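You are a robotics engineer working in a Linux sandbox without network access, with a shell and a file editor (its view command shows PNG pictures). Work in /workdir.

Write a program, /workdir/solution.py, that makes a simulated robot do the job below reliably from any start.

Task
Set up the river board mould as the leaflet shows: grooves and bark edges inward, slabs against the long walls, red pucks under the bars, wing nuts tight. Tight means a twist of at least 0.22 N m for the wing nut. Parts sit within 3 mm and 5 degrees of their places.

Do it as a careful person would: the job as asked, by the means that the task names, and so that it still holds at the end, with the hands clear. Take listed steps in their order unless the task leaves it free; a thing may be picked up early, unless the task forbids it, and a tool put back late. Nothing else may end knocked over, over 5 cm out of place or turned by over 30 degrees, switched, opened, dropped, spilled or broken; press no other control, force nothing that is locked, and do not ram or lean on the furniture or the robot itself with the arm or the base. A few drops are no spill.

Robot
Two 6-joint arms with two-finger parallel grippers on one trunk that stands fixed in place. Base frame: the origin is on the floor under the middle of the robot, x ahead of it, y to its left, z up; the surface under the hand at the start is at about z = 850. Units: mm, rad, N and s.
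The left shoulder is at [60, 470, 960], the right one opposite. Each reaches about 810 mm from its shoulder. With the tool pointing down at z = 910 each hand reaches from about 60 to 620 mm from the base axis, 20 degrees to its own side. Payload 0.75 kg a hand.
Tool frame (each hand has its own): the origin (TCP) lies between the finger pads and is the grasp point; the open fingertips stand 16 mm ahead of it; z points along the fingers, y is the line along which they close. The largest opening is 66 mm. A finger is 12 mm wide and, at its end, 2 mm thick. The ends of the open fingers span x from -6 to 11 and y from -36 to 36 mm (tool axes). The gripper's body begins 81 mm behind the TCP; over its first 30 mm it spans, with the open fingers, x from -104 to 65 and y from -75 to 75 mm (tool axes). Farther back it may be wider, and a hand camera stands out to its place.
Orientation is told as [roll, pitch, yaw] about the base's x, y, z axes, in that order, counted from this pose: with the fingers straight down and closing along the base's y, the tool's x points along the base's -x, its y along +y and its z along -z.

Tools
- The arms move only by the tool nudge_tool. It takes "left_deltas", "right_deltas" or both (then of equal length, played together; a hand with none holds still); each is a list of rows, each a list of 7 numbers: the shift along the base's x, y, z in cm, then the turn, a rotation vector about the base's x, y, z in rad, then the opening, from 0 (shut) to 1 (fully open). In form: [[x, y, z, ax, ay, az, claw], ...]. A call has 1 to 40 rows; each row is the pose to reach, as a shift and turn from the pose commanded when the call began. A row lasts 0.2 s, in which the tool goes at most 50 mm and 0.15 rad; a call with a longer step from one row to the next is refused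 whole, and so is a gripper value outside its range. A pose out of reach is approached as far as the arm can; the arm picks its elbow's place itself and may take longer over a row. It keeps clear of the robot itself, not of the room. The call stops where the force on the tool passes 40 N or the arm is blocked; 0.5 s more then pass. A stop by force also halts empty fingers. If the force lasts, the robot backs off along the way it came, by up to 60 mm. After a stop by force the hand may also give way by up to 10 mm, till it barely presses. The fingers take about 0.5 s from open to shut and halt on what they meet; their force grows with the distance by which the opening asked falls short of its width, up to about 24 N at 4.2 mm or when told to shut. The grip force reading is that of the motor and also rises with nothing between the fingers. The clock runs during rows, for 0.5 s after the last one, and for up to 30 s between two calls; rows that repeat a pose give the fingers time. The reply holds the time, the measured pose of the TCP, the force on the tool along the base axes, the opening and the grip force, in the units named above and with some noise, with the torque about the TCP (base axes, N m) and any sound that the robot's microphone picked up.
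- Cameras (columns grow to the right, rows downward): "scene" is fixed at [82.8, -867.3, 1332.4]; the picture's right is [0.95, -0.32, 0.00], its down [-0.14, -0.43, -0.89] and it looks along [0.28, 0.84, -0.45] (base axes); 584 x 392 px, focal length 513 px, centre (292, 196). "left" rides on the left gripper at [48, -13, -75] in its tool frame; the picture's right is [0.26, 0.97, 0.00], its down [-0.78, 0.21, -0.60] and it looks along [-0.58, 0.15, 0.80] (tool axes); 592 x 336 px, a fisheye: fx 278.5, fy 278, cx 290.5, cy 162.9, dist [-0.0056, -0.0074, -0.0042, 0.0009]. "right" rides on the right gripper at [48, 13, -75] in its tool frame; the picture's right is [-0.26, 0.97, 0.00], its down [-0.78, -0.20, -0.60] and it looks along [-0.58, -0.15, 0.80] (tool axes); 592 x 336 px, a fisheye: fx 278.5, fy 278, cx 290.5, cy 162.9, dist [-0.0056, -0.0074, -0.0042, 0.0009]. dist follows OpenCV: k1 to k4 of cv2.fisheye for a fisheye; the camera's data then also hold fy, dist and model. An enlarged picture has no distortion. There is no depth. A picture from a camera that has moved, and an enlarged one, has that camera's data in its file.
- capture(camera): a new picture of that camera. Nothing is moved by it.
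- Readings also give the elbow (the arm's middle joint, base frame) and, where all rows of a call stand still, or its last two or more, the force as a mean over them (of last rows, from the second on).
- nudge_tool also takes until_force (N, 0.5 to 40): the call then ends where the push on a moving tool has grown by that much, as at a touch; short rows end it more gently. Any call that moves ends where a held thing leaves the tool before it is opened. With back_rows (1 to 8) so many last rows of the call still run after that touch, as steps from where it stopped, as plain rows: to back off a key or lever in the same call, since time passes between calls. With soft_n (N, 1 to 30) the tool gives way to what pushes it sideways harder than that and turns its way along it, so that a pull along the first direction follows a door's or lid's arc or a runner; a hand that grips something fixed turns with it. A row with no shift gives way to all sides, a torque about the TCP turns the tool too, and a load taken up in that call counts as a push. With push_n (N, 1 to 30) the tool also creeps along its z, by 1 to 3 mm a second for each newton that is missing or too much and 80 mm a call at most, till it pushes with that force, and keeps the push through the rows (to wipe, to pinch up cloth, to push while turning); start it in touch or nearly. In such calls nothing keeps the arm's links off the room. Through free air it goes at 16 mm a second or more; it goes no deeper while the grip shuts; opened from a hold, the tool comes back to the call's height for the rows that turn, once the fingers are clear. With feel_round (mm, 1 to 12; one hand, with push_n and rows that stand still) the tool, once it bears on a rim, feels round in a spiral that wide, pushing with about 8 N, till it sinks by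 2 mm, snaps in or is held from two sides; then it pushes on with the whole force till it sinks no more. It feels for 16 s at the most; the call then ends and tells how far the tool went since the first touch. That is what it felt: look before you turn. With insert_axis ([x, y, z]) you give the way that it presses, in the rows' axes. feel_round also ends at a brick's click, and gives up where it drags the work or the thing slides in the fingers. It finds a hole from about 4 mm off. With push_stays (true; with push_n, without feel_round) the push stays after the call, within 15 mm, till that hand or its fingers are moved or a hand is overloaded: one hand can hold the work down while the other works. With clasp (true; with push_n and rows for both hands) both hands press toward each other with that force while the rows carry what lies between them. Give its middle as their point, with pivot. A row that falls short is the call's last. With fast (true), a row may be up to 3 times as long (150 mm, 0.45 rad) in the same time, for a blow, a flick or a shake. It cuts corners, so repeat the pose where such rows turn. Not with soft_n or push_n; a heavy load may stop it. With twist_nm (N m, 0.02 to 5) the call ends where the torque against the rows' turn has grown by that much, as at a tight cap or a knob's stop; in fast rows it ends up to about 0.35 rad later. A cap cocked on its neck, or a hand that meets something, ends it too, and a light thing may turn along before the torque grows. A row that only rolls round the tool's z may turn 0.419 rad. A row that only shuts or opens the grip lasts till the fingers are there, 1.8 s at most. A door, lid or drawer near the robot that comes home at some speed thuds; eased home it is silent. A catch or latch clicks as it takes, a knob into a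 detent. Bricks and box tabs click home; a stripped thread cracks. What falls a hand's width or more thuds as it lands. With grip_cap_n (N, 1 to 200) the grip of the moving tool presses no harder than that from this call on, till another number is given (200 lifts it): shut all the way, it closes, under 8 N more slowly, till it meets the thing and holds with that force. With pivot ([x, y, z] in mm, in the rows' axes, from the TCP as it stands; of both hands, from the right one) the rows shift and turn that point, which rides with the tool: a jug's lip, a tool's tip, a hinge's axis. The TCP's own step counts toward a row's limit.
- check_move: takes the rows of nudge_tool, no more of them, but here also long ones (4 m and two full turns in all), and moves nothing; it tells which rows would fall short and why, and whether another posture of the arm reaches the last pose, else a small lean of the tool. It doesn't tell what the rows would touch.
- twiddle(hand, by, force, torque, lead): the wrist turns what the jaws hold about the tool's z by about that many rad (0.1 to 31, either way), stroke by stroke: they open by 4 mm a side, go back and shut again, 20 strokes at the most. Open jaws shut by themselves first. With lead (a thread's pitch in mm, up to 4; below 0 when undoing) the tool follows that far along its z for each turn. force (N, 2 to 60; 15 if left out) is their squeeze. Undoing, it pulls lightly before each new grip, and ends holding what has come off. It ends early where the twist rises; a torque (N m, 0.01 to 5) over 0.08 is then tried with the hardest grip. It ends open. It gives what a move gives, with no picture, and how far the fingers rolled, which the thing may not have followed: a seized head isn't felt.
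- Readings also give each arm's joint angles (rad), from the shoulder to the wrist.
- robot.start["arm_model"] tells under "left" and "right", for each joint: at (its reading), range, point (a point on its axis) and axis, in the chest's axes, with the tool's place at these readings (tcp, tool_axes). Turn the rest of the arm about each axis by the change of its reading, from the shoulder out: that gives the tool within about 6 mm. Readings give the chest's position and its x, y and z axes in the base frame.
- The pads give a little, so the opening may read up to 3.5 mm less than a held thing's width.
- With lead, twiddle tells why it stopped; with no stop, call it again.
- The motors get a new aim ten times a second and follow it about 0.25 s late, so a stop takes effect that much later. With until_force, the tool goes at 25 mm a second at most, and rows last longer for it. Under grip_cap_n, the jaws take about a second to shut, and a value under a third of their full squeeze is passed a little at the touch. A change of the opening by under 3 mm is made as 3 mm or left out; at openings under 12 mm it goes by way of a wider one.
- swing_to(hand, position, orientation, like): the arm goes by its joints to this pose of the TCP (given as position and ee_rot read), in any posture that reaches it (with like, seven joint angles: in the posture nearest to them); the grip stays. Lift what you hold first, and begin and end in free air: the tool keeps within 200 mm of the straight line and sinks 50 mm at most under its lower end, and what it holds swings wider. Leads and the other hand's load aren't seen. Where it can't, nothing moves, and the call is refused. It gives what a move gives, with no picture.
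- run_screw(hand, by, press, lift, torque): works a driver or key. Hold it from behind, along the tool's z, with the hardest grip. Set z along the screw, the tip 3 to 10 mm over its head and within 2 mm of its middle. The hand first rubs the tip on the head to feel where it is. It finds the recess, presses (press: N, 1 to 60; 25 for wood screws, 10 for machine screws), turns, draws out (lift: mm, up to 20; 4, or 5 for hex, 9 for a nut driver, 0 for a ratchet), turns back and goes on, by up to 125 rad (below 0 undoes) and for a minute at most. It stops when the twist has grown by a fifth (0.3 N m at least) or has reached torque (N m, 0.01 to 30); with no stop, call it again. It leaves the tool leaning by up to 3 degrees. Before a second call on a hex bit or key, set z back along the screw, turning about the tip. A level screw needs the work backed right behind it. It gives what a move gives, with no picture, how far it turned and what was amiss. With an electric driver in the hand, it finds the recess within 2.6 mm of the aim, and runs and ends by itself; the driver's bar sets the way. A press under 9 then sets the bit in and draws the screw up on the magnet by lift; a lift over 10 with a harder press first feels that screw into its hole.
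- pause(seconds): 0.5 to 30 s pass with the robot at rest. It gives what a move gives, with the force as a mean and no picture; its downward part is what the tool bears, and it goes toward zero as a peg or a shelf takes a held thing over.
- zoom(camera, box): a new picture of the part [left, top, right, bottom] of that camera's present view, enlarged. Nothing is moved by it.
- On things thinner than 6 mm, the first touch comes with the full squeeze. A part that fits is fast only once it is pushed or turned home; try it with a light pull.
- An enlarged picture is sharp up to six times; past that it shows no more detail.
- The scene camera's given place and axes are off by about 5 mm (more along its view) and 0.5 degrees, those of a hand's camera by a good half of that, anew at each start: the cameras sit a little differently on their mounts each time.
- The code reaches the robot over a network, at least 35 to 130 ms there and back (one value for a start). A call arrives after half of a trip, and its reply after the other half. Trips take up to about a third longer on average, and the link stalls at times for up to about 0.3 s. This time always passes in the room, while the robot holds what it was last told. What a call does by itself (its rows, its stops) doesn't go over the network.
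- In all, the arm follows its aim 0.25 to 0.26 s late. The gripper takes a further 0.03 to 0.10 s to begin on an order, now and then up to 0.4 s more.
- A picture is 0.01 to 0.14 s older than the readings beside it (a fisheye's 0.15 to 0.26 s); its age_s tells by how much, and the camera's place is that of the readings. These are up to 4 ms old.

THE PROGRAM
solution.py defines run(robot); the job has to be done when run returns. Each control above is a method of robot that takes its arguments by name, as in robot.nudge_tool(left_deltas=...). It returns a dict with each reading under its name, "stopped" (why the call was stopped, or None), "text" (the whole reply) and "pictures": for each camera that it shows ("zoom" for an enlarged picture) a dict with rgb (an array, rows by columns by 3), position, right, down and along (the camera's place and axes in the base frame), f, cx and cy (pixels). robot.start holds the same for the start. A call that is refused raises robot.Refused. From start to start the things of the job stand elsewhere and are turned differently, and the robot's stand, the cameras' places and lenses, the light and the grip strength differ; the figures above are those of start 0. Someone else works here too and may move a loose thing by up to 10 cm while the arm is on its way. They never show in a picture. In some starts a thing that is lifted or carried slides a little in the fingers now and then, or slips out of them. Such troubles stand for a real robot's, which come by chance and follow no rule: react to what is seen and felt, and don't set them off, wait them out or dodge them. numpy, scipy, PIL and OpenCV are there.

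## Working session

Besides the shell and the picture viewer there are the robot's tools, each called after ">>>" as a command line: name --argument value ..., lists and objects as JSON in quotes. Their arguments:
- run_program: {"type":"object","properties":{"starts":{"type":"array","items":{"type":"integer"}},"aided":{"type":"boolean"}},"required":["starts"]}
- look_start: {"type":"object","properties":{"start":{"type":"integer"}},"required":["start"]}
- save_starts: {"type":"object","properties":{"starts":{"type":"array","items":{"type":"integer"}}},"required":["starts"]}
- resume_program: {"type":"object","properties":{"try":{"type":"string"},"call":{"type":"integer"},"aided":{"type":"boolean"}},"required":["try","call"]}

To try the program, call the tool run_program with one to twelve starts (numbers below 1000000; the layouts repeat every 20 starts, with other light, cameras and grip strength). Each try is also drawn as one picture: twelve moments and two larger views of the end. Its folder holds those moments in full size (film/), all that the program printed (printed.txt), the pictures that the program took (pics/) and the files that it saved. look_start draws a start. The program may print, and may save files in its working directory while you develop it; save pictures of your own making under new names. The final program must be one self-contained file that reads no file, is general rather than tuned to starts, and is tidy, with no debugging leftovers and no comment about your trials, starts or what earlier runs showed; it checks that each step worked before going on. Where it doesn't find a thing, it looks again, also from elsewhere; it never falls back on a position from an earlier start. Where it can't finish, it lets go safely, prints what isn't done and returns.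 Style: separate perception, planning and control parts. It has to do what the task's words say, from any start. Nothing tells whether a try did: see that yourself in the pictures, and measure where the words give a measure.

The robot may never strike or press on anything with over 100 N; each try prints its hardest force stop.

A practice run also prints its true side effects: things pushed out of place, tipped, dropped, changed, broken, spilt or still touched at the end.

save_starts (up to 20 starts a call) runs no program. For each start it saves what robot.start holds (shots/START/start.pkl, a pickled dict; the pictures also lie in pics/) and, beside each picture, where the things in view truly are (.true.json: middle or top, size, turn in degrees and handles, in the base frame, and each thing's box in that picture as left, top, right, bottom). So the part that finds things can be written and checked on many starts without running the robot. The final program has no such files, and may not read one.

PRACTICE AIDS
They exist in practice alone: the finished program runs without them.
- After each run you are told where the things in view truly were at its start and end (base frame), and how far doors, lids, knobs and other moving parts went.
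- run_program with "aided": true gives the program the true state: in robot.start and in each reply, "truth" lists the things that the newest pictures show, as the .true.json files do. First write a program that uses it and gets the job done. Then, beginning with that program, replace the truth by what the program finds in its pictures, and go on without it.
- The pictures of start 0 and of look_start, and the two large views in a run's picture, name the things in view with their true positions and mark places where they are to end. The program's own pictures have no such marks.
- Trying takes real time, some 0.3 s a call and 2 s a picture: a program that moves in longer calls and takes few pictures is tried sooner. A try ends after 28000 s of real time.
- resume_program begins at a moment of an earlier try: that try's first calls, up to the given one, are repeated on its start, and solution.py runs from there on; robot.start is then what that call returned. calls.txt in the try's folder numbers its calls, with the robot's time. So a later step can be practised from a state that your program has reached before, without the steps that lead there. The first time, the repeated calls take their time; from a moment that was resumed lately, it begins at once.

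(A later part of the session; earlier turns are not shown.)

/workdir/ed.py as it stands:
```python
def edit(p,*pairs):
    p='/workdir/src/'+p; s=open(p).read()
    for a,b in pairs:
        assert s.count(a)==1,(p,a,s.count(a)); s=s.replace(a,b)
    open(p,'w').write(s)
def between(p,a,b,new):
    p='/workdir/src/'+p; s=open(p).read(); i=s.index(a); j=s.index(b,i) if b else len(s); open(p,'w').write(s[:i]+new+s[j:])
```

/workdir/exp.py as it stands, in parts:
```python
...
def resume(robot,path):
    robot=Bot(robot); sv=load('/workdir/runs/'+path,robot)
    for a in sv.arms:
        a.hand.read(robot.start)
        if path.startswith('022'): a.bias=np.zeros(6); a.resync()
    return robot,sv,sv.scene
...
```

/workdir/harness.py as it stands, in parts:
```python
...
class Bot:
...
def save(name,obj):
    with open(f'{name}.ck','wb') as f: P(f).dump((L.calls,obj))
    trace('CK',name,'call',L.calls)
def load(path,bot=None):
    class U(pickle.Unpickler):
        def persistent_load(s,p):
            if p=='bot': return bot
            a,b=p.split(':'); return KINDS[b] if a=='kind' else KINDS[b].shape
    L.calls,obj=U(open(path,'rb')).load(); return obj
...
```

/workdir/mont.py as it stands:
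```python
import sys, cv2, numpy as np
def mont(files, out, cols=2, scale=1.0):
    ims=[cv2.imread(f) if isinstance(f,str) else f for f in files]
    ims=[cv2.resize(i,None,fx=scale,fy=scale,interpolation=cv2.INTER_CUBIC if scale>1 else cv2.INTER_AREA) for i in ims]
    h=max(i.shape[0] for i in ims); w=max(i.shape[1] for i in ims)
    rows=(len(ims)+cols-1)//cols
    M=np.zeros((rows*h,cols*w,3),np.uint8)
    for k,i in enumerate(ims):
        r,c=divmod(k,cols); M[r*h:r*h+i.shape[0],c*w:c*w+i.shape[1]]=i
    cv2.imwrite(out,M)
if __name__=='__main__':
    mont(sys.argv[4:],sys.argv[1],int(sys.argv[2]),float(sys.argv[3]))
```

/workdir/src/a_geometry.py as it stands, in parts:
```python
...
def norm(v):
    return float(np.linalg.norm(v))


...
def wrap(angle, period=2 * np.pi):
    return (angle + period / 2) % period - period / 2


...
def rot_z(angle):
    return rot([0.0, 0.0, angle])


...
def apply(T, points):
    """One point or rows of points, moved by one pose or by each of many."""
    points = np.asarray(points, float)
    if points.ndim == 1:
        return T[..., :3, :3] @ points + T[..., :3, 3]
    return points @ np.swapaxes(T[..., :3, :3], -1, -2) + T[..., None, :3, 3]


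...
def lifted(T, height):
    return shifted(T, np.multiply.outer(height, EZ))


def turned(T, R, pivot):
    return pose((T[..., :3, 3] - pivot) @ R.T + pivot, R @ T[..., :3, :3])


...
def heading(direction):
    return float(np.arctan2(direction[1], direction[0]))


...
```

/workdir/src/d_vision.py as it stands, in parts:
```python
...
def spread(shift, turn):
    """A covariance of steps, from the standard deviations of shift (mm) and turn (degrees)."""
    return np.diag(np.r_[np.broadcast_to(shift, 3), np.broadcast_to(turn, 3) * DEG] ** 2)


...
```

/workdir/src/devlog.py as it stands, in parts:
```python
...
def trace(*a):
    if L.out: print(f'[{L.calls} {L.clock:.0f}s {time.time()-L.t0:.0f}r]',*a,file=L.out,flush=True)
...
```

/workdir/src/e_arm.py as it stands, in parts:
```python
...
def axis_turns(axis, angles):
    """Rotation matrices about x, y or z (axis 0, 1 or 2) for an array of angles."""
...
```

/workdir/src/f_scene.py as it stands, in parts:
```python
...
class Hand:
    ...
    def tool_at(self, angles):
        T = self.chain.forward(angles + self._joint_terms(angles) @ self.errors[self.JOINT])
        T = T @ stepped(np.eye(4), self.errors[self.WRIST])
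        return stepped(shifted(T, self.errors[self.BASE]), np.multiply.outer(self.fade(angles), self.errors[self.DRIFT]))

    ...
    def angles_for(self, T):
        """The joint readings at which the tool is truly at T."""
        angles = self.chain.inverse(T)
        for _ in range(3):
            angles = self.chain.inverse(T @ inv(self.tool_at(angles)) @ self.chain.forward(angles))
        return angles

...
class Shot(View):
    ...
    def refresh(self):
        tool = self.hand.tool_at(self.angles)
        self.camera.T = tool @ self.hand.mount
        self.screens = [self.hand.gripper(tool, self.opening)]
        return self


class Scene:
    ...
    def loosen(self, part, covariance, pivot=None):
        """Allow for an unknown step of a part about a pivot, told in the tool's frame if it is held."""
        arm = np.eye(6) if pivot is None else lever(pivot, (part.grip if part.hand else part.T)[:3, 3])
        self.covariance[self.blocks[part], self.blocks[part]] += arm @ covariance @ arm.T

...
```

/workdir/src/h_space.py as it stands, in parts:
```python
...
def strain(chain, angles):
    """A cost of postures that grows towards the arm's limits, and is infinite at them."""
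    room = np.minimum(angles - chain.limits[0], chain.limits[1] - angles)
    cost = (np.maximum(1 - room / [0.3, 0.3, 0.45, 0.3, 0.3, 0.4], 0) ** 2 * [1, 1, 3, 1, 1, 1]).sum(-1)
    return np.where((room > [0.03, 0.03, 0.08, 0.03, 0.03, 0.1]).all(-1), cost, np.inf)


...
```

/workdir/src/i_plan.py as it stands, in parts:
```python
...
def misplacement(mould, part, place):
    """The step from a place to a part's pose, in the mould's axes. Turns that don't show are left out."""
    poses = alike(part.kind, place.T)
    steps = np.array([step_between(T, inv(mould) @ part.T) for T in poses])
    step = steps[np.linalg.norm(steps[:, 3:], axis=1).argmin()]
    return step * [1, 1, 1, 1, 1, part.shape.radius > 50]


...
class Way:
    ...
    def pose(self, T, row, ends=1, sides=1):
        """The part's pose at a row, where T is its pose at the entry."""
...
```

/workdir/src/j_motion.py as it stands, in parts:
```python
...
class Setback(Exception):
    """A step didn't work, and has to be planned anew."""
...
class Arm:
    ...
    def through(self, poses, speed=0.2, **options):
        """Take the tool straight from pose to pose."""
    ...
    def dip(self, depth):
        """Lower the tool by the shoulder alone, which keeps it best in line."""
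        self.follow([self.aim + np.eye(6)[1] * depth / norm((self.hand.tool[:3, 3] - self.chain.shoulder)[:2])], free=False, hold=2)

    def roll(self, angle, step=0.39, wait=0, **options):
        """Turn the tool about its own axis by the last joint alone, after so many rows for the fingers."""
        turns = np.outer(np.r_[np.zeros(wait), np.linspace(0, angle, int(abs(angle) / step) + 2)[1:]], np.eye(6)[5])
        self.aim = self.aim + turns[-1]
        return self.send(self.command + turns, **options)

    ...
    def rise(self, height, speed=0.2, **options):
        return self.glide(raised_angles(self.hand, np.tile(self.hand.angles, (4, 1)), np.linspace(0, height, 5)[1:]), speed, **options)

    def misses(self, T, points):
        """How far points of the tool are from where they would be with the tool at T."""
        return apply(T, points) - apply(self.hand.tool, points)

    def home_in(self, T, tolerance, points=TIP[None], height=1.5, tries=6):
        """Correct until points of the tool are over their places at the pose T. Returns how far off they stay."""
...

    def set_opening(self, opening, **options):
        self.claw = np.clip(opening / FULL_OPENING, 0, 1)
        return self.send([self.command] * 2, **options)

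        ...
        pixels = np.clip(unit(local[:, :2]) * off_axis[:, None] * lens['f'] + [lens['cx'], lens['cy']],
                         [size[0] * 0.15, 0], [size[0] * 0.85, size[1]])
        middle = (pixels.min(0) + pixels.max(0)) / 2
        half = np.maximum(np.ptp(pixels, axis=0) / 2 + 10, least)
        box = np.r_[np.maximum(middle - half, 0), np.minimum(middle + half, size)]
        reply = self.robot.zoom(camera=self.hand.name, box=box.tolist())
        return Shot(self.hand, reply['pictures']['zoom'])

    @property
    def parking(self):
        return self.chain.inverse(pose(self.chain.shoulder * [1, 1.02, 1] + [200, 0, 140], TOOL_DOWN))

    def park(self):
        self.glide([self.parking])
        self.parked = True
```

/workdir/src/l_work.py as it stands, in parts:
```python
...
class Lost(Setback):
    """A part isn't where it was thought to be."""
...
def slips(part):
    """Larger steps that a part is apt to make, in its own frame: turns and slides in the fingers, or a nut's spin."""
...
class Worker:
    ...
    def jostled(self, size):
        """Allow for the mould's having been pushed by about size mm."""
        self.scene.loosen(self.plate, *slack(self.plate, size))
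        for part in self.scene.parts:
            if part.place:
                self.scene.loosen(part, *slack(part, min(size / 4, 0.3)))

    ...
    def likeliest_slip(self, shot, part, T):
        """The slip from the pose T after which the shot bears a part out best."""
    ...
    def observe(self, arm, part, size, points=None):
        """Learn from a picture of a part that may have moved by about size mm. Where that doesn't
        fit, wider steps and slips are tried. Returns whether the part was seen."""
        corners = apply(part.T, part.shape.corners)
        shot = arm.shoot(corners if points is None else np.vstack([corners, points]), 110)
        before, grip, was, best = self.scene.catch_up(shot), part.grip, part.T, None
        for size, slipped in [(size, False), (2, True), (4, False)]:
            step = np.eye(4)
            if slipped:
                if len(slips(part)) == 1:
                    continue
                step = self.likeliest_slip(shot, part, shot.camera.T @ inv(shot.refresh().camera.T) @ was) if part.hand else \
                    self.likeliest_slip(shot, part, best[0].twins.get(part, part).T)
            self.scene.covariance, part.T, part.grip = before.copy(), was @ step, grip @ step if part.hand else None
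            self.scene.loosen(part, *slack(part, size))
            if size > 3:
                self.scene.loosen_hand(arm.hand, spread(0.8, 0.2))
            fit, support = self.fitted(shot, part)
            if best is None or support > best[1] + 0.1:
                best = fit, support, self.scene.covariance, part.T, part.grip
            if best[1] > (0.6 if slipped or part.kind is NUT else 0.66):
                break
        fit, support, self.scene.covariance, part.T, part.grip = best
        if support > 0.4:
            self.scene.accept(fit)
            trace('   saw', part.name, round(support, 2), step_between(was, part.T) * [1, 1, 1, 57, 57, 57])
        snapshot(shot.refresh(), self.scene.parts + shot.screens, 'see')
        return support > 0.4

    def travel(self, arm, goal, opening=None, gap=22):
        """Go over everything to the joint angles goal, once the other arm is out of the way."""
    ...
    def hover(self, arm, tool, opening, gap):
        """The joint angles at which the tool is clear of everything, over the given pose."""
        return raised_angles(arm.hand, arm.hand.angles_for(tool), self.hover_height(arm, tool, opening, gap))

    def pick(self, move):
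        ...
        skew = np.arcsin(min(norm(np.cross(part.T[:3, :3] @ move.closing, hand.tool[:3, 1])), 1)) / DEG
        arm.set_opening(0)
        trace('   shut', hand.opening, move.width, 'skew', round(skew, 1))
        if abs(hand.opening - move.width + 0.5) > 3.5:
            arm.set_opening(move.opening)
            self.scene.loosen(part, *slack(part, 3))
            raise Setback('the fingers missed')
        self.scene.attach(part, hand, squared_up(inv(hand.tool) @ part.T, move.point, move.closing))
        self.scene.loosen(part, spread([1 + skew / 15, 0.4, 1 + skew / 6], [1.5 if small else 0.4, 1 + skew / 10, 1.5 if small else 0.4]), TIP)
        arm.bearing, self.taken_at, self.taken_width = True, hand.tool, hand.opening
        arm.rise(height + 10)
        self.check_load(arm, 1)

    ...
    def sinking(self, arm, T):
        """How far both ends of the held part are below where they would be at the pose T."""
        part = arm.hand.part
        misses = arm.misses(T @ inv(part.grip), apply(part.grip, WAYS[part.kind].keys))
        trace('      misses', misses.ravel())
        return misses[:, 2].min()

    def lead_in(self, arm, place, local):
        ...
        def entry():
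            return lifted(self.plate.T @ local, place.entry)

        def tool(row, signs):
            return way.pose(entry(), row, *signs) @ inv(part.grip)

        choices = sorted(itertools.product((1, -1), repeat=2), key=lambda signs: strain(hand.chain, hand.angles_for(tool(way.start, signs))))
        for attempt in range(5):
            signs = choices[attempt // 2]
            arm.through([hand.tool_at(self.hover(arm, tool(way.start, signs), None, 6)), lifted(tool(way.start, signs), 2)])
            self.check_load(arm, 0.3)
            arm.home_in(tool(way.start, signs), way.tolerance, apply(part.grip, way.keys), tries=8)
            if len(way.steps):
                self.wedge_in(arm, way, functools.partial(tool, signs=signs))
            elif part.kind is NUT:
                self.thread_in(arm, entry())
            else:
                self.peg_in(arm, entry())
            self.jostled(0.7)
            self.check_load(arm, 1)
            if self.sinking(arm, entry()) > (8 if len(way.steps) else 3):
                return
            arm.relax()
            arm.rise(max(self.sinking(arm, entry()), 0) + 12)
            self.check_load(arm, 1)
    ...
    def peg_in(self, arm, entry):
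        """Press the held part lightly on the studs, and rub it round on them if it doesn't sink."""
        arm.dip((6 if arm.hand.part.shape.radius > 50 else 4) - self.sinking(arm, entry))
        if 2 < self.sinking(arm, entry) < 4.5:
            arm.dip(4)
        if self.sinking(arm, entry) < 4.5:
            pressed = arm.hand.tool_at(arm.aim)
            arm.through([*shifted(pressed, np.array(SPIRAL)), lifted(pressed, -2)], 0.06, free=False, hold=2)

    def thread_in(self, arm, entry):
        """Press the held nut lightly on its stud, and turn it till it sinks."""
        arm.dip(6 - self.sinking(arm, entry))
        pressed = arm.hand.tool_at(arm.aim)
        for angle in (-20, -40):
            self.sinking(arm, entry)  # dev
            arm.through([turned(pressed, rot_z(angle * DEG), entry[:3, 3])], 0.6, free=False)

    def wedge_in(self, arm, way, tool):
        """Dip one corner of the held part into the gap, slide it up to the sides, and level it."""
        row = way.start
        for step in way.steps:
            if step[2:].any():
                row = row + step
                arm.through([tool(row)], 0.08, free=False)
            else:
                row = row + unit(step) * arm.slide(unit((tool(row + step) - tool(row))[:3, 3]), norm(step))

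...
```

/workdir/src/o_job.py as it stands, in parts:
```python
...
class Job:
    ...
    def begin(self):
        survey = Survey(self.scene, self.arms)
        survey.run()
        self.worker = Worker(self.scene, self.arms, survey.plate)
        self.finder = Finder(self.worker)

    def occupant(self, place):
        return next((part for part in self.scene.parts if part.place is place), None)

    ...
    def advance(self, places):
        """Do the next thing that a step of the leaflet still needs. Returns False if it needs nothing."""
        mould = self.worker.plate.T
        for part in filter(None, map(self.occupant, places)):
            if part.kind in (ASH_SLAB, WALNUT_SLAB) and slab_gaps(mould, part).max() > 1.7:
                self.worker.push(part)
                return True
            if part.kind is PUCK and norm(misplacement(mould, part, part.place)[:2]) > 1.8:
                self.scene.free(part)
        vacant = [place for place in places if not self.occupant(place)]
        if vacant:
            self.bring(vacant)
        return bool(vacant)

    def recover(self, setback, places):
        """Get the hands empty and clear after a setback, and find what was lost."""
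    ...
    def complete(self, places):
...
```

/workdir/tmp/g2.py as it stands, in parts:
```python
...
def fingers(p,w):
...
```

```bash
cd /workdir; python3 - <<'E'
from ed import *
edit('l_work.py',("""        for size, slipped in [(size, False), (2, True), (4, False)]:
            step = np.eye(4)
            if slipped:
                if len(slips(part)) == 1:
                    continue
                step = self.likeliest_slip(shot, part, shot.camera.T @ inv(shot.refresh().camera.T) @ was) if part.hand else \\
                    self.likeliest_slip(shot, part, best[0].twins.get(part, part).T)
""","""        for size, slipped in [(size, False), *[(2, True)] * (len(slips(part)) > 1), (4, False)]:
            step = self.likeliest_slip(shot, part, best[0].twins.get(part, part).T) if slipped else np.eye(4)
"""),
("""            elif part.kind is NUT:
                self.thread_in(arm, entry())
""",""),
("""        arm.dip((6 if arm.hand.part.shape.radius > 50 else 4) - self.sinking(arm, entry))
        if 2 < self.sinking(arm, entry) < 4.5:
            arm.dip(4)
""","""        arm.dip((4 if arm.hand.part.kind is WASHER else 6) - self.sinking(arm, entry))
        if 2 < self.sinking(arm, entry) < 4.5:
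            arm.dip(4)
        if arm.hand.part.kind is NUT:
            arm.through([turned(arm.hand.tool_at(arm.aim), rot_z(-30 * DEG), entry[:3, 3])], 0.5, free=False)
"""),
("[1.5 if small else 0.4, 1 + skew / 10, 1.5 if small else 0.4]), TIP)","[(1.5 if small else 0.4) + skew / 5, 1 + skew / 10, 1.5 if small else 0.4]), TIP)"))
between('l_work.py','    def thread_in(','    def wedge_in(','')
edit('o_job.py',("""        vacant = [place for place in places if not self.occupant(place)]
        if vacant:
            self.bring""","""            if part.kind is NUT and not part.tight:
                Screwing(self.worker, part).run()
                return True
        vacant = [place for place in places if not self.occupant(place)]
        if vacant:
            self.bring"""))
edit('j_motion.py',("""    def set_opening(""","""    @property
    def twist(self):
        \"\"\"The torque with which the tool turns something clockwise about its own axis.\"\"\"
        return -np.dot(self.reply[self.hand.name + '_moment'], self.hand.tool[:3, 2])

    def set_opening("""))
E
cat > src/n_nuts.py <<'E'
from m_refind import *
# ======================================================================================
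# Control 5: running the wing nuts down, with the fingers as a fork round the hub
# ======================================================================================

PITCH, MOST_STROKES = 1.25, 24
TOUCH_TWIST, TIGHT_TWIST = 0.25, 0.55
FORK_GAP, FORK_CLEAR = 22.0, 53.0
FORK_POINT, NUT_POINT = np.array([0.0, 0.0, 9.0]), np.array([0.0, 0.0, 16.0])
STROKE_END, WINGS_FREE, WINGS_DRIVEN = 1.9, 0.15, 0.8


def wing_angle(hand, angles, nut):
    """By how much a nut's wings are behind the tool's x, for a tool that turns clockwise."""
    return wrap(heading(nut.T[:3, 0]) - heading(hand.tool_at(angles)[:3, 0]), np.pi)


def fork_angles(hand, nut):
    """The joint angles at which a stroke on a nut starts, and their cost. The last joint's axis passes
    through the nut as steeply as it can, and the wings stand clear of the fingers."""
    leans, point = np.arange(0, 30, 1.0) * DEG, apply(nut.T, NUT_POINT)
    R = rot_z(heading(point - hand.chain.shoulder)) @ axis_turns(1, -leans) @ TOOL_DOWN
    angles = hand.angles_for(pose(point - R @ FORK_POINT, R))
    costs = strain(hand.chain, angles) + 25 * leans ** 2
    best = angles[costs.argmin()]
    best[5] = wrap(best[5] + WINGS_FREE - wing_angle(hand, best, nut) + 1.1, np.pi) - 1.1
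    return best, costs.min()


class Screwing:
    """Half a turn at each stroke: the fingers close to a fork and roll, then open and roll back."""

    def __init__(self, worker, nut):
        self.worker, self.nut = worker, nut
        self.hand = min(worker.arms, key=lambda hand: fork_angles(hand, nut)[1])
        self.arm = worker.arms[self.hand]

    @property
    def start(self):
        return self.hand.tool_at(fork_angles(self.hand, self.nut)[0])

    @property
    def height(self):
        """How far the nut is over its seat."""
        return misplacement(self.worker.plate.T, self.nut, self.nut.place)[2]

    def approach(self):
        worker, arm = self.worker, self.arm
        worker.travel(arm, worker.hover(arm, self.start, FORK_CLEAR, 15), FORK_CLEAR)
        if not worker.observe(arm, self.nut, 0.3):
            raise Lost(self.nut)
        arm.through([self.start])

    def pull(self):
        """Turn on in small steps till the twist at rest is well over what counts as tight."""
        for _ in range(14):
            if self.arm.twist > TIGHT_TWIST or self.hand.angles[5] > self.hand.chain.limits[1, 5] - 0.15:
                break
            self.arm.roll(0.08)
            trace('      pull', round(self.hand.angles[5], 3), round(self.arm.twist, 2))
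        return self.arm.twist > TIGHT_TWIST

    def stroke(self):
        """Returns whether the nut has come tight."""
        arm, hand, nut = self.arm, self.hand, self.nut
        miss = arm.misses(self.start, FORK_POINT)
        if norm(miss[:2]) > 2 or abs(miss[2]) > 3 or abs(wing_angle(hand, hand.angles, nut) - WINGS_FREE) > 0.3:
            arm.home_in(self.start, 1.5, FORK_POINT[None], 2.5, 3)
        driven_from = hand.angles[5] + WINGS_DRIVEN - wing_angle(hand, hand.angles, nut)
        arm.claw = FORK_GAP / FULL_OPENING
        stopped = arm.roll(STROKE_END - hand.angles[5], wait=2, twist_nm=TOUCH_TWIST)
        tight = stopped and self.height < 2 and self.pull()
        turn = max(hand.angles[5] - driven_from, 0)
        nut.T = lifted(nut.T @ pose(R=rot_z(-turn)), -min(turn * PITCH / (2 * np.pi), max(self.height, 0)))
        self.worker.scene.loosen(nut, spread([0, 0, 0.4], [0, 0, 8]))
        arm.claw = FORK_CLEAR / FULL_OPENING
        arm.roll(-0.4 if tight else fork_angles(hand, nut)[0][5] - hand.angles[5], wait=2)
        trace('   stroke', stopped, tight, round(turn, 2), round(self.height, 2))
        return tight

    def run(self):
        self.approach()
        for _ in range(MOST_STROKES):
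            tight = self.stroke()
            if tight or not self.worker.observe(self.arm, self.nut, 0):
                self.arm.rise(45)
                self.worker.jostled(1)
                if not self.worker.observe(self.arm, self.nut, 0.3):
                    raise Lost(self.nut)
                self.nut.tight = tight and self.height < 1.2
                if self.nut.tight:
                    return
                self.approach()
        raise Setback('a nut does not run down')
E
cat > drive.py <<'E'
from exp import *
from o_job import *
import traceback
def setup(robot):
    robot=Bot(robot); L.ck=lambda n,o: save(f'c{L.calls}',o); return robot
def report(job):
    for p in job.scene.parts:
        if p.place: trace('FINAL',p.name,misplacement(job.worker.plate.T,p,p.place)*[1,1,1,57,57,57])
def guarded(f):
    def g(*a,**k):
        try: f(*a,**k)
        except Exception: trace('CRASH',traceback.format_exc()); print('CRASH')
    return g
@guarded
def fresh(robot,n=7):
    job=Job(setup(robot)); job.begin()
    for places in job.steps[:n]: job.complete(places)
    report(job)
@guarded
def again(robot,path,n=7):
    job,places,setback=load('/workdir/runs/'+path,setup(robot))
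    if setback: job.recover(setback,places)
    for places in job.steps[job.steps.index(places):n]: job.complete(places)
    report(job)
E
cat > solution.py <<'E'
import sys; sys.path.insert(0,'/workdir')
from drive import *
def run(robot): again(robot,'030_start3/c762.ck',7)
E
python3 -c "import solution"
```

```text
(no output)
```

>>> resume_program --try "030_start3" --call 762

```text
start 3: the program ran to its end; ended at 2009 s after 351 calls; force stops 0; side effects: none; picture: runs/033_start3/film.png
truly, at the start (base frame, mm): long mould wall middle [527.0, 10.0, 882.0], turned -96.0 degrees; end wall middle [433.0, 427.0, 882.0], turned -96.0 degrees; clamp bar middle [390.0, -199.0, 870.0], turned -96.0 degrees; long mould wall middle [586.0, 4.0, 882.0], turned 84.0 degrees; end wall middle [553.0, 543.0, 877.0], turned 45.0 degrees; clamp bar middle [384.0, -259.0, 870.0], turned -96.0 degrees; walnut slab middle [455.0, 250.0, 874.0], turned 174.0 degrees; ash slab middle [465.0, 341.0, 874.0], turned 174.0 degrees; pressure puck middle [283.0, -309.0, 869.0], turned -96.0 degrees; wide washer middle [278.0, -361.0, 871.0], turned -96.0 degrees; pressure puck middle [353.0, -316.0, 869.0], turned -96.0 degrees; wide washer middle [347.0, -368.0, 871.0], turned -96.0 degrees; pressure puck middle [436.0, -331.0, 869.0], turned 6.0 degrees; wide washer middle [417.0, -375.0, 871.0], turned -96.0 degrees; pressure puck middle [518.0, -349.0, 869.0], turned 44.0 degrees; wide washer middle [487.0, -383.0, 871.0], turned -96.0 degrees
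truly, at the end (base frame, mm): long mould wall middle [288.0, 35.0, 899.0], turned -97.0 degrees; end wall middle [392.0, 174.0, 899.0], turned -97.0 degrees; clamp bar middle [368.0, -56.0, 927.0], turned -97.0 degrees; long mould wall middle [464.0, 14.0, 899.0], turned 83.0 degrees; end wall middle [360.0, -125.0, 899.0], turned -97.0 degrees; clamp bar middle [386.0, 102.0, 927.0], turned 83.0 degrees; walnut slab middle [328.0, 31.0, 891.0], turned -97.0 degrees; ash slab middle [423.0, 17.0, 891.0], turned 83.0 degrees; pressure puck middle [420.0, -61.0, 911.0], turned -13.0 degrees; wide washer middle [454.0, -66.0, 936.0], turned 120.0 degrees; pressure puck middle [314.0, -50.0, 911.0], turned -174.0 degrees; pressure puck middle [438.0, 98.0, 911.0], turned -122.0 degrees; wide washer middle [299.0, 113.0, 936.0], turned -27.0 degrees; pressure puck middle [333.0, 109.0, 911.0], turned 113.0 degrees; wide washer middle [472.0, 93.0, 936.0], turned -35.0 degrees; wing nut middle [454.0, -66.0, 947.0], turned -105.0 degrees
```

```bash
cd /workdir; W=150 ./lr 033_start3 0 2000 "home \| fit \|seek\|saw\|misses\|stroke False\|FINAL\| CK \|slips"; grep -c slips runs/033_start3/log.txt
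```

```text
runs/033_start3
[762 0s] === move nut right place 0.4 [0. 0. 6.5] lean 5
[769 1304s] shut 15.5 16.0 skew 0.1
[771 1306s] release cost 0.15527589712738332
[800 1357s] placed [-0.09 0.14 0.05 0. -0.02 -29.76]
[842 1452s] STOPPED nudge_tool stopped in row 11 (right hand): the torque grew by the amount asked; the commanded pose is now the measured one
[843 1454s] pull 0.842 0.01
[844 1454s] pull 0.919 0.02
[845 1455s] pull 0.977 0.39
[846 1456s] pull 1.032 0.74
[847 1458s] stroke True True 2.25 0.0
[849 1460s] === move nut right place 0.6 [-0. -0. 6.5] lean 10
[855 1471s] shut 15.5 16.0 skew 0.2
[857 1473s] release cost 0.6731144414390098
[873 1503s] placed [-0.05 -0.13 0.03 0. -0.02 -30.35]
[919 1614s] STOPPED nudge_tool stopped in row 9 (right hand): the torque grew by the amount asked; the commanded pose is now the measured one
[920 1614s] pull 0.357 0.01
[921 1615s] pull 0.413 0.34
[922 1616s] pull 0.469 0.69
[923 1618s] stroke True True 1.72 0.0
[925 1620s] === move nut right stop 16.5 [-0. -0. 16.] lean 38
[932 1633s] shut 40.0 40.7 skew 0.2
[934 1635s] release cost 3.1668414181685867
[945 1655s] placed [-0.31 3.03 0.01 -0. 0.02 -3.39]
[945 1655s] === move nut left place 0.4 [-0. 0. 6.5] lean 5
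[951 1671s] shut 15.5 16.0 skew 0.1
[953 1673s] release cost 0.5448595126223928
[967 1695s] placed [-0.12 -0.15 0.04 0. -0.03 -29.69]
[1010 1797s] STOPPED nudge_tool stopped in row 11 (left hand): the torque grew by the amount asked; the commanded pose is now the measured one
[1011 1798s] pull 0.928 -0.01
[1012 1799s] pull 0.996 0.05
[1013 1800s] pull 1.057 0.34
[1014 1801s] pull 1.107 0.79
[1015 1803s] stroke True True 2.38 0.0
[1017 1805s] === move nut right stop 15.9 [0. -0. 16.] lean 34
[1024 1822s] shut 40.0 40.7 skew 0.1
[1026 1823s] release cost 3.406294025256668
[1037 1842s] placed [-0.04 0.6 -0.05 -0. -0. -0.85]
[1037 1842s] === move nut left place 0.5 [-0. -0. 6.5] lean 10
[1045 1863s] shut 15.5 16.0 skew 0.1
[1047 1865s] release cost 0.5398197332614751
[1064 1898s] placed [0.01 -0.18 0.02 0.01 -0.02 -29.65]
[1106 2001s] STOPPED nudge_tool stopped in row 11 (left hand): the torque grew by the amount asked; the commanded pose is now the measured one
[1107 2002s] pull 0.938 0.01
[1108 2002s] pull 1.02 0.01
[1109 2003s] pull 1.076 0.27
[1110 2004s] pull 1.125 0.82
[1111 2006s] stroke True True 2.38 -0.34
10
```

View /workdir/runs/033_start3/film.png

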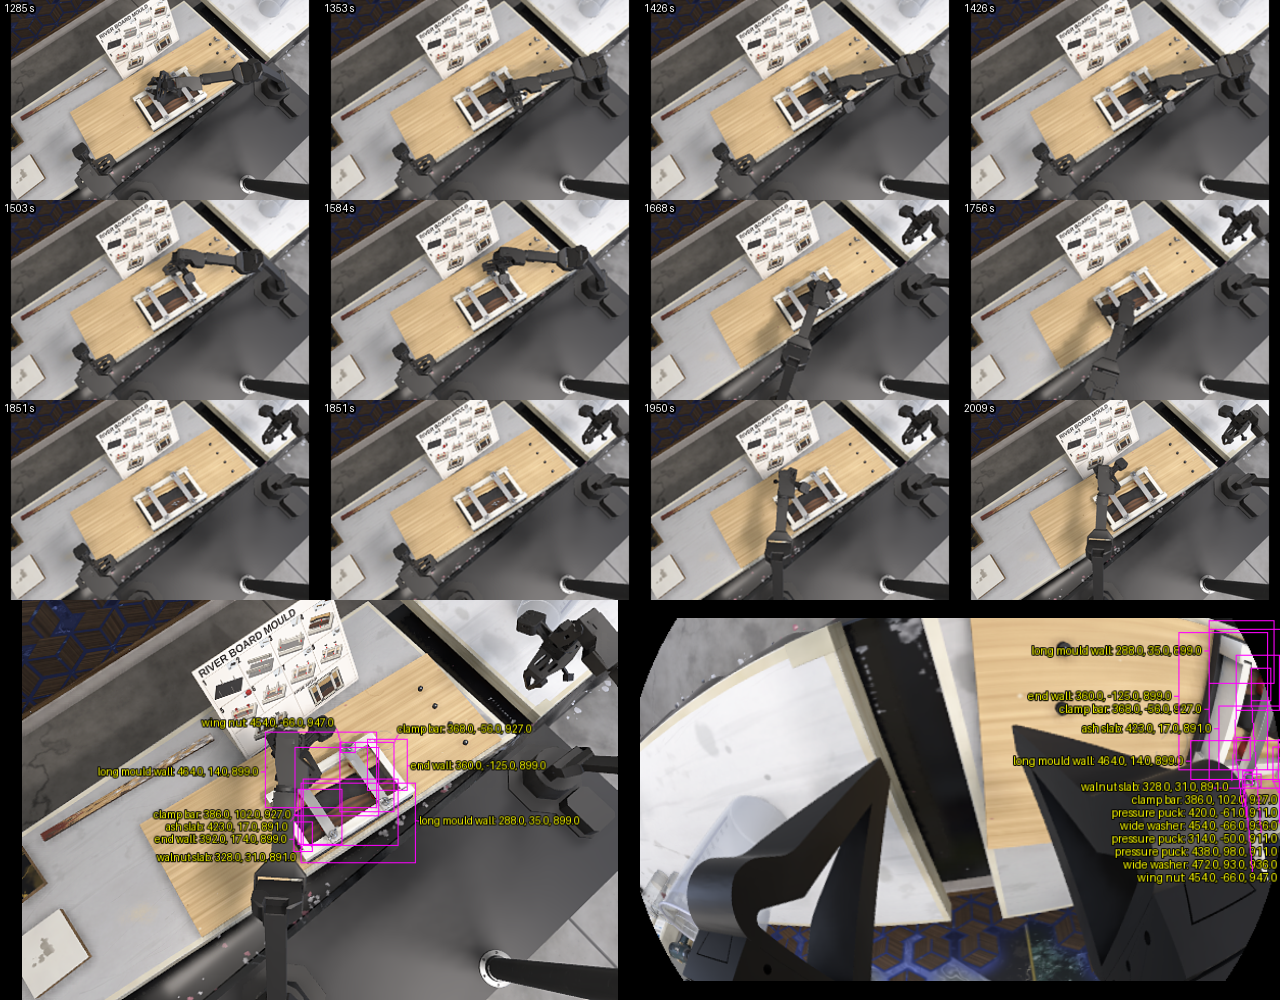

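```bash
cd /workdir; python3 - <<'E'
from ed import *
edit('n_nuts.py',("arm.roll(STROKE_END - hand.angles[5], wait=2, twist_nm","arm.roll(STROKE_END - hand.angles[5], 0.39 if self.height > 1.6 else 0.18, wait=2, twist_nm"))
E
grep "slips" runs/033_start3/log.txt | cut -c1-170; W=170 ./lr 030_start1 0 140 "home [1-9]\| CK \|learn\|seek\| fit " | head -90
```

```text
[880 1516s 301r]    slips [0.68 0.41 0.42 0.4  0.37 0.38 0.35 0.4  0.37 0.4  0.39 0.38 0.39 0.4  0.43 0.43 0.43 0.4  0.44 0.46]
[893 1549s 343r]    slips [0.51 0.49 0.46 0.39 0.41 0.37 0.4  0.38 0.41 0.4  0.43 0.41 0.43 0.44 0.48 0.43 0.47 0.45 0.5  0.71]
[925 1620s 435r]    slips [0.47 0.74 0.46 0.4  0.43 0.36 0.37 0.36 0.36 0.36 0.37 0.39 0.37 0.37 0.4  0.43 0.44 0.46 0.43 0.42]
[936 1642s 458r]    slips [0.54 0.81 0.31 0.66 0.25 0.26 0.1  0.2  0.32 0.54 0.26 0.11 0.07]
[1058 1890s 712r]    slips [0.6  0.38 0.43 0.26 0.19 0.17 0.14 0.25 0.32 0.6  0.32 0.2  0.16]
[1066 1906s 730r]    slips [0.67 0.32 0.44 0.42 0.42 0.41 0.39 0.42 0.38 0.39 0.37 0.37 0.37 0.37 0.38 0.4  0.4  0.45 0.43 0.46]
[1070 1913s 736r]    slips [0.73 0.42 0.28 0.44 0.44 0.42 0.26 0.26 0.37 0.38 0.4  0.28 0.39 0.41 0.39 0.41 0.42 0.44 0.47 0.53]
[1087 1953s 779r]    slips [0.66 0.72 0.48 0.45 0.41 0.4  0.38 0.38 0.39 0.38 0.39 0.42 0.39 0.38 0.39 0.39 0.4  0.42 0.49 0.49]
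[1093 1967s 794r]    slips [0.71 0.6  0.51 0.49 0.41 0.42 0.39 0.4  0.4  0.41 0.4  0.45 0.4  0.4  0.39 0.42 0.4  0.45 0.5  0.55]
[1113 2008s 843r]    slips [0.47 0.7  0.46 0.43 0.4  0.38 0.37 0.41 0.39 0.36 0.37 0.36 0.38 0.39 0.4  0.37 0.39 0.43 0.44 0.42]
runs/030_start1
[7 16s] plate 0.8614611625671387 [425. 110. 879.] -100.0
[41 82s] === move LW left place 1.9 [-0. -0. 28.] lean 25
[43 114s] saw LW 0.9 [-0.18 0.14 -0.01 -0. 0. -0.06]
[43 114s] home 0 [-2.18 2.71 15.51] 0.5
[46 118s] !!! SETBACK the fingers are blocked
[48 122s] === move LW left place 1.9 [-0. -0. 28.] lean 22
[50 124s] saw LW 0.67 [0.65 0.42 0.02 0. -0. 0.02]
[50 124s] home 0 [-1.25 -0.23 -18.03] 0.9
[52 126s] home 0 [0.41 0.38 -4.2] 0.3
[55 130s] shut 25.5 25.0 skew 15.9
[57 132s] !!! SETBACK lost a LW
[60 136s] saw LW 0.79 [-0.36 0.76 0.39 1.3 0.37 -1.16]
[60 136s] release cost 0.18213227796697382
[63 148s] saw LW 0.82 [-0.1 0.16 0.99 -0.01 -0.14 0.1]
[65 150s] saw LW 0.84 [0.08 0.46 0.72 0.2 -0.16 0.09]
[65 150s] home 0 [-1.03 -0.65 -11.17 -0.52 -1.02 -11.23] 0.5
[69 154s] misses [-1.1 1.59 -1.33 -0.89 1.44 -0.86]
[73 159s] saw LW 0.92 [0.6 -0.58 0.19 -0.04 0.02 0.6]
[73 159s] placed [0.61 1.06 0.19 -0.02 -0.04 0.81]
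[73 159s] === move LW left place 0.7 [-0. 0. 28.] lean 10
[75 167s] saw LW 0.9 [0.6 0.3 0.22 0.04 -0.01 -0.08]
[75 167s] home 0 [0.08 1.11 -5.04] 0.5
[76 170s] home 0 [-0.12 0.38 -5.86] 0.3
[79 173s] shut 24.6 25.0 skew 0.1
[81 176s] saw LW 0.97 [-0.42 -0.34 1.25 0.11 -0.02 0.09]
[81 176s] release cost 0.13740705867032912
[83 184s] saw LW 0.96 [0. 0.51 0.77 -0.04 -0.12 0.03]
[85 188s] saw LW 0.96 [-0.01 0.02 -0.15 0.1 0.03 -0.03]
[85 188s] home 0 [1.39 -2.69 -3.69 0.68 -2.61 -3.16] 0.3
[88 192s] misses [0.12 0. -3.72 -0.21 0.04 -3.94]
[89 194s] misses [-0.31 -0. 4.42 -0.27 -0.02 6.31]
[90 195s] misses [-0.2 -0.13 8.86 -0.09 -0.18 12.14]
[91 195s] saw LW 0.95 [0.03 -0.06 0.1 0.02 -0.01 0.02]
[91 195s] misses [-0.33 0.2 8.73 -0.4 0.17 12.07]
[93 199s] misses [-1. 0.57 -1.03 -1.11 0.58 -1.54]
[94 199s] saw LW 0.98 [-0.4 0.69 -0.25 0.39 -0.01 -0.01]
[94 199s] misses [-0.61 -0.12 -1.32 -0.7 -0.12 -0.74]
[98 204s] saw LW 0.88 [0.49 -0.37 0.11 -0.03 0.03 0.01]
[98 204s] placed [0.16 0.57 0.1 -0.02 -0.03 0.02]
[98 204s] === move LW left place 5.5 [0. -0. 28.] lean 34
[100 212s] saw LW 0.81 [0.11 0.44 0.02 -0. -0. -0.03]
[100 212s] home 0 [-0.38 0.4 -11.77] 0.3
[102 215s] home 0 [-0.1 1.77 -2.3] 0.1
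[103 217s] shut 25.2 25.0 skew 24.0
[105 218s] !!! SETBACK lost a LW
[109 224s] home 0 [-0.36 1. -12.95] 1.1
[118 244s] refind [0.87]
[118 244s] found LW [655.61 100.68 861.99] 82.46119682179301 [0. 0. 1.]
[118 244s] === move LW left place 7.7 [30. -0. 28.] lean 42
[120 249s] saw LW 0.78 [0.42 -0.05 0.03 0. -0. -0.05]
[120 249s] home 0 [0.35 -3.47 -11.68] 0.3
[122 252s] home 0 [-1.09 -0.4 -3.79] 0.4
[125 256s] shut 25.3 25.0 skew 24.4
[127 257s] saw LW 0.69 [0.05 0.09 0.58 2.31 -0.21 1.08]
[127 257s] release cost 0.9339266577195852
[128 259s] STOPPED nudge_tool stopped in row 6 (left hand): the force on the tool passed its limit at 40 N (the readings are from after the stop); the commanded pose is n
[128 259s] !!! SETBACK stopped in row 6 (left hand): the force on the tool passed its limit at 40 N (the readings are from after the stop); the commanded pose is now the 
[131 262s] saw LW 0.73 [-0.73 -1.77 1.38 -1.93 0.1 -0.82]
[131 262s] release cost 0.8249493742140257
[132 264s] STOPPED nudge_tool stopped in row 5 (left hand): the force on the tool passed its limit at 40 N (the readings are from after the stop); the commanded pose is n
[132 264s] !!! SETBACK stopped in row 5 (left hand): the force on the tool passed its limit at 40 N (the readings are from after the stop); the commanded pose is now the 
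[135 266s] saw LW 0.79 [-0.05 -0.4 0.43 -0.88 0.03 0.04]
[135 266s] release cost 0.7817481837689743
[136 269s] STOPPED nudge_tool stopped in row 7 (left hand): the force on the tool passed its limit at 40 N (the readings are from after the stop); the commanded pose is n
[136 269s] !!! SETBACK stopped in row 7 (left hand): the force on the tool passed its limit at 40 N (the readings are from after the stop); the commanded pose is now the 
[139 271s] saw LW 0.71 [0.05 -1.7 2.72 -2.51 0.07 0.18]
[139 271s] release cost 0.6650631935697567
```

```bash
cd /workdir; grep -n "^1[23][0-9]\b\|^ *1[23][0-9][ .:]" runs/030_start1/calls.txt | cut -c1-220 | head -24; awk '$1>=119 && $1<=143 {printf "%s cmd %.2f %.2f %.2f %.2f %.2f | ang %.2f %.2f %.2f %.2f %.2f | F %s %s %s\n",$1,$4,$5,$6,$7,$8,$10,$11,$12,$13,$14,$22,$23,$24}' runs/030_start1/rec.txt; grep STOPPED runs/030_start{1,5}/log.txt | cut -c1-420 | head -3; python3 - <<'E'
import numpy as np,glob
D=np.vstack([np.loadtxt(f) for f in glob.glob('/workdir/runs/030_start*/rec.txt')])
b=D[:,11]; F=np.linalg.norm(D[:,21:24],axis=1)
for lo,hi in ((0.2,0.3),(0.3,0.35),(0.35,0.4),(0.4,0.5),(0.5,0.6),(0.6,0.8),(0.8,1.2),(1.2,2.5)):
    m=(b>=lo)&(b<hi); 
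    if m.any(): print(lo,hi,m.sum(),np.percentile(F[m],[50,90,100]).round(1))
E
```

```text
120:120 249.1 s zoom
121:121 250.5 s nudge_tool
122:122 251.9 s nudge_tool
123:123 253.1 s nudge_tool
124:124 254.3 s nudge_tool
125:125 255.5 s nudge_tool
126:126 257.3 s nudge_tool
127:127 257.4 s zoom
128:128 259.2 s nudge_tool
129:129 260.2 s nudge_tool
130:130 262.1 s nudge_tool
131:131 262.1 s zoom
132:132 263.9 s nudge_tool
133:133 264.9 s nudge_tool
134:134 266.4 s nudge_tool
135:135 266.5 s zoom
136:136 268.6 s nudge_tool
137:137 269.6 s nudge_tool
138:138 271.4 s nudge_tool
139:139 271.5 s zoom
119 cmd -0.36 -0.39 0.36 -0.59 1.13 | ang -0.36 -0.36 0.37 -0.59 1.13 | F -3.1 1.6 -0.4
121 cmd -0.36 -0.37 0.38 -0.60 1.10 | ang -0.36 -0.36 0.39 -0.60 1.11 | F -12.3 5.8 -0.8
122 cmd -0.36 -0.36 0.40 -0.60 1.08 | ang -0.36 -0.35 0.40 -0.61 1.08 | F -6.7 3.0 0.5
123 cmd -0.36 -0.37 0.41 -0.60 1.07 | ang -0.36 -0.34 0.40 -0.60 1.08 | F -6.1 2.9 0.7
124 cmd -0.36 -0.37 0.41 -0.61 1.07 | ang -0.36 -0.35 0.41 -0.60 1.07 | F 5.7 -1.7 1.9
125 cmd -0.36 -0.37 0.41 -0.61 1.07 | ang -0.36 -0.35 0.40 -0.61 1.08 | F 8.4 -2.1 8.1
126 cmd -0.36 -0.41 0.35 -0.60 1.12 | ang -0.36 -0.35 0.36 -0.59 1.12 | F 8.4 -3.4 -3.2
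129 cmd -0.39 -0.43 0.42 -0.60 1.21 | ang -0.39 -0.38 0.43 -0.60 1.21 | F -11.1 4.0 -2.9
130 cmd -0.39 -0.43 0.36 -0.59 1.26 | ang -0.39 -0.38 0.36 -0.58 1.26 | F 4.1 -0.6 -1.7
133 cmd -0.39 -0.46 0.44 -0.60 1.33 | ang -0.39 -0.40 0.45 -0.59 1.32 | F -6.8 3.6 -1.6
134 cmd -0.39 -0.46 0.39 -0.59 1.37 | ang -0.39 -0.40 0.42 -0.58 1.35 | F 1.4 0.4 -3.7
137 cmd -0.45 -0.52 0.49 -0.57 1.40 | ang -0.44 -0.46 0.51 -0.56 1.39 | F -12.7 5.7 -3.7
138 cmd -0.45 -0.52 0.41 -0.57 1.47 | ang -0.44 -0.46 0.44 -0.55 1.45 | F -8.8 4.2 -5.8
140 cmd -0.52 -1.14 1.54 -0.64 0.88 | ang -0.50 -1.06 1.55 -0.66 0.86 | F 2.6 -1.5 -3.2
142 cmd -0.53 -1.16 1.56 -0.63 0.87 | ang -0.51 -1.07 1.58 -0.66 0.84 | F 6.7 -3.4 -0.3
runs/030_start1/log.txt:[128 259s 288r] STOPPED nudge_tool stopped in row 6 (left hand): the force on the tool passed its limit at 40 N (the readings are from after the stop); the commanded pose is now the measured one
runs/030_start1/log.txt:[132 264s 295r] STOPPED nudge_tool stopped in row 5 (left hand): the force on the tool passed its limit at 40 N (the readings are from after the stop); the commanded pose is now the measured one
runs/030_start1/log.txt:[136 269s 302r] STOPPED nudge_tool stopped in row 7 (left hand): the force on the tool passed its limit at 40 N (the readings are from after the stop); the commanded pose is now the measured one
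0.3 0.35 1 [8.9 8.9 8.9]
0.35 0.4 22 [ 6.5 13.5 14.6]
0.4 0.5 41 [ 8.5 13.5 16.5]
0.5 0.6 273 [ 7.9 13.8 16.3]
0.6 0.8 453 [ 6.  11.7 21.7]
0.8 1.2 397 [ 4.6  9.3 22.9]
1.2 2.5 420 [ 3.6  8.2 21.4]
```

```bash
cd /workdir; W=230 ./lr 030_start1 41 60 " CK \|learn\|seek"; awk '$1>=36 && $1<=53 {printf "%s h%s cmd %.3f %.3f %.3f %.2f %.2f | ang %.3f %.3f %.3f %.2f %.2f | bias %.3f %.3f %.3f F %s %s %s\n",$1,$3,$4,$5,$6,$7,$8,$10,$11,$12,$13,$14,$16,$17,$18,$22,$23,$24}' runs/030_start1/rec.txt; rm -f tmp/a.png; S=runs/030_start1/snap; python3 mont.py tmp/a.png 3 0.55 $S/0043_see.jpg $S/0050_see.jpg $S/0057_see.jpg $S/0060_see.jpg $S/0100_see.jpg $S/0105_see.jpg
```

```text
[41 82s] === move LW left place 1.9 [-0. -0. 28.] lean 25
[43 114s] fit left [0.76 446.] [0.63 -0.96 1.62 -0.12 -0.1 -0.05] [plate 0.34, LW 0.90, LW 0.71]
[43 114s] saw LW 0.9 [-0.18 0.14 -0.01 -0. 0. -0.06]
[43 114s] home 0 [-2.18 2.71 15.51] 0.5
[44 115s] home 1 [1.28 -2.09 10.8] 1.2
[45 116s] home 2 [0.17 0.56 3.11] 0.1
[46 118s] !!! SETBACK the fingers are blocked
[48 122s] === move LW left place 1.9 [-0. -0. 28.] lean 22
[50 124s] fit left [0.59 537.] [-0.16 0.14 -0.46 -0.03 0.04 0.06] [plate 0.55, LW 0.67, LW 0.30, walnut 0.96]
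[50 124s] saw LW 0.67 [0.65 0.42 0.02 0. -0. 0.02]
[50 124s] home 0 [-1.25 -0.23 -18.03] 0.9
[51 125s] home 1 [-1.02 0.18 -5.53] 0.7
[52 126s] home 0 [0.41 0.38 -4.2] 0.3
[53 128s] home 1 [0.18 0.56 -4.34] 0.4
[54 129s] home 2 [0.37 0.32 0.66] 0.1
[55 130s] shut 25.5 25.0 skew 15.9
[57 132s] fit left [0.61 220.] [-0.31 0.16 -1.64 0.14 0.22 -0.01] [plate 0.18, LW 0.43, LW 0.87]
[57 132s] fit left [0.63 216.] [-0.61 0.19 -1.27 0.16 0.18 -0.02] [plate 0.17, LW 0.79, LW 0.92]
[57 132s] fit left [0.62 217.] [-0.61 0.19 -1.27 0.16 0.18 -0.02] [plate 0.17, LW 0.79, LW 0.92]
[57 132s] fit left [0.63 211.] [-0.61 0.19 -1.27 0.16 0.18 -0.02] [plate 0.18, LW 0.78, LW 0.92]
[57 132s] fit left [0.62 222.] [-0.61 0.19 -1.26 0.16 0.19 -0.02] [plate 0.17, LW 0.44, LW 0.92]
[57 132s] fit left [0.48 196.] [-0.61 0.19 -1.26 0.16 0.19 -0.02] [plate 0.18, LW 0.10, LW 0.92]
[57 132s] !!! SETBACK lost a LW
[60 136s] fit left [0.7 302.] [-0.13 0.06 -1.29 0.14 0.1 -0.04] [plate 0.27, LW 0.79, LW 0.98, walnut 0.95]
[60 136s] saw LW 0.79 [-0.36 0.76 0.39 1.3 0.37 -1.16]
[60 136s] release cost 0.18213227796697382
37 h0 cmd 0.505 -1.015 0.726 -0.01 1.74 | ang 0.503 -0.986 0.735 -0.00 1.74 | bias 0.003 0.007 -0.015 F 0.6 -0.2 -2.4
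39 h0 cmd 0.251 -0.996 0.711 0.02 1.65 | ang 0.252 -0.976 0.721 0.02 1.65 | bias 0.003 0.001 -0.010 F 2.6 0.4 1.9
41 h0 cmd 0.047 -1.900 1.715 -0.00 1.74 | ang 0.044 -1.890 1.720 0.00 1.74 | bias 0.001 -0.002 -0.004 F 1.3 0.5 2.2
42 h0 cmd -0.527 -0.597 0.660 -0.24 1.13 | ang -0.529 -0.570 0.661 -0.24 1.13 | bias 0.003 -0.001 -0.000 F 5.7 -4.0 1.5
44 h0 cmd -0.524 -0.618 0.631 -0.23 1.18 | ang -0.527 -0.572 0.640 -0.23 1.18 | bias 0.003 -0.004 0.004 F -2.0 1.3 -3.5
45 h0 cmd -0.526 -0.625 0.628 -0.24 1.18 | ang -0.529 -0.582 0.638 -0.24 1.18 | bias 0.003 -0.010 0.001 F 1.6 -1.5 -1.8
46 h0 cmd -0.524 -0.598 0.720 -0.25 1.07 | ang -0.523 -0.577 0.724 -0.26 1.07 | bias 0.003 -0.011 -0.000 F 5.9 -2.8 2.4
47 h0 cmd -0.522 -0.610 0.718 -0.25 1.07 | ang -0.523 -0.577 0.722 -0.26 1.08 | bias 0.002 -0.007 0.000 F -5.1 3.7 -1.8
48 h0 cmd -0.521 -0.630 0.635 -0.24 1.18 | ang -0.522 -0.589 0.644 -0.24 1.18 | bias 0.002 -0.007 0.000 F -2.6 1.8 -1.9
49 h0 cmd -0.556 -0.579 0.600 -0.13 1.20 | ang -0.555 -0.559 0.603 -0.14 1.20 | bias 0.001 -0.008 -0.001 F -0.8 0.6 0.3
51 h0 cmd -0.556 -0.568 0.619 -0.14 1.17 | ang -0.555 -0.551 0.628 -0.14 1.17 | bias 0.001 -0.005 -0.000 F -5.1 2.6 -0.7
52 h0 cmd -0.556 -0.559 0.644 -0.14 1.14 | ang -0.558 -0.543 0.656 -0.14 1.14 | bias 0.001 -0.002 -0.001 F -5.2 3.3 -0.9
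53 h0 cmd -0.555 -0.556 0.643 -0.14 1.14 | ang -0.556 -0.542 0.654 -0.14 1.14 | bias 0.001 0.001 -0.003 F -9.3 6.3 -0.8
```

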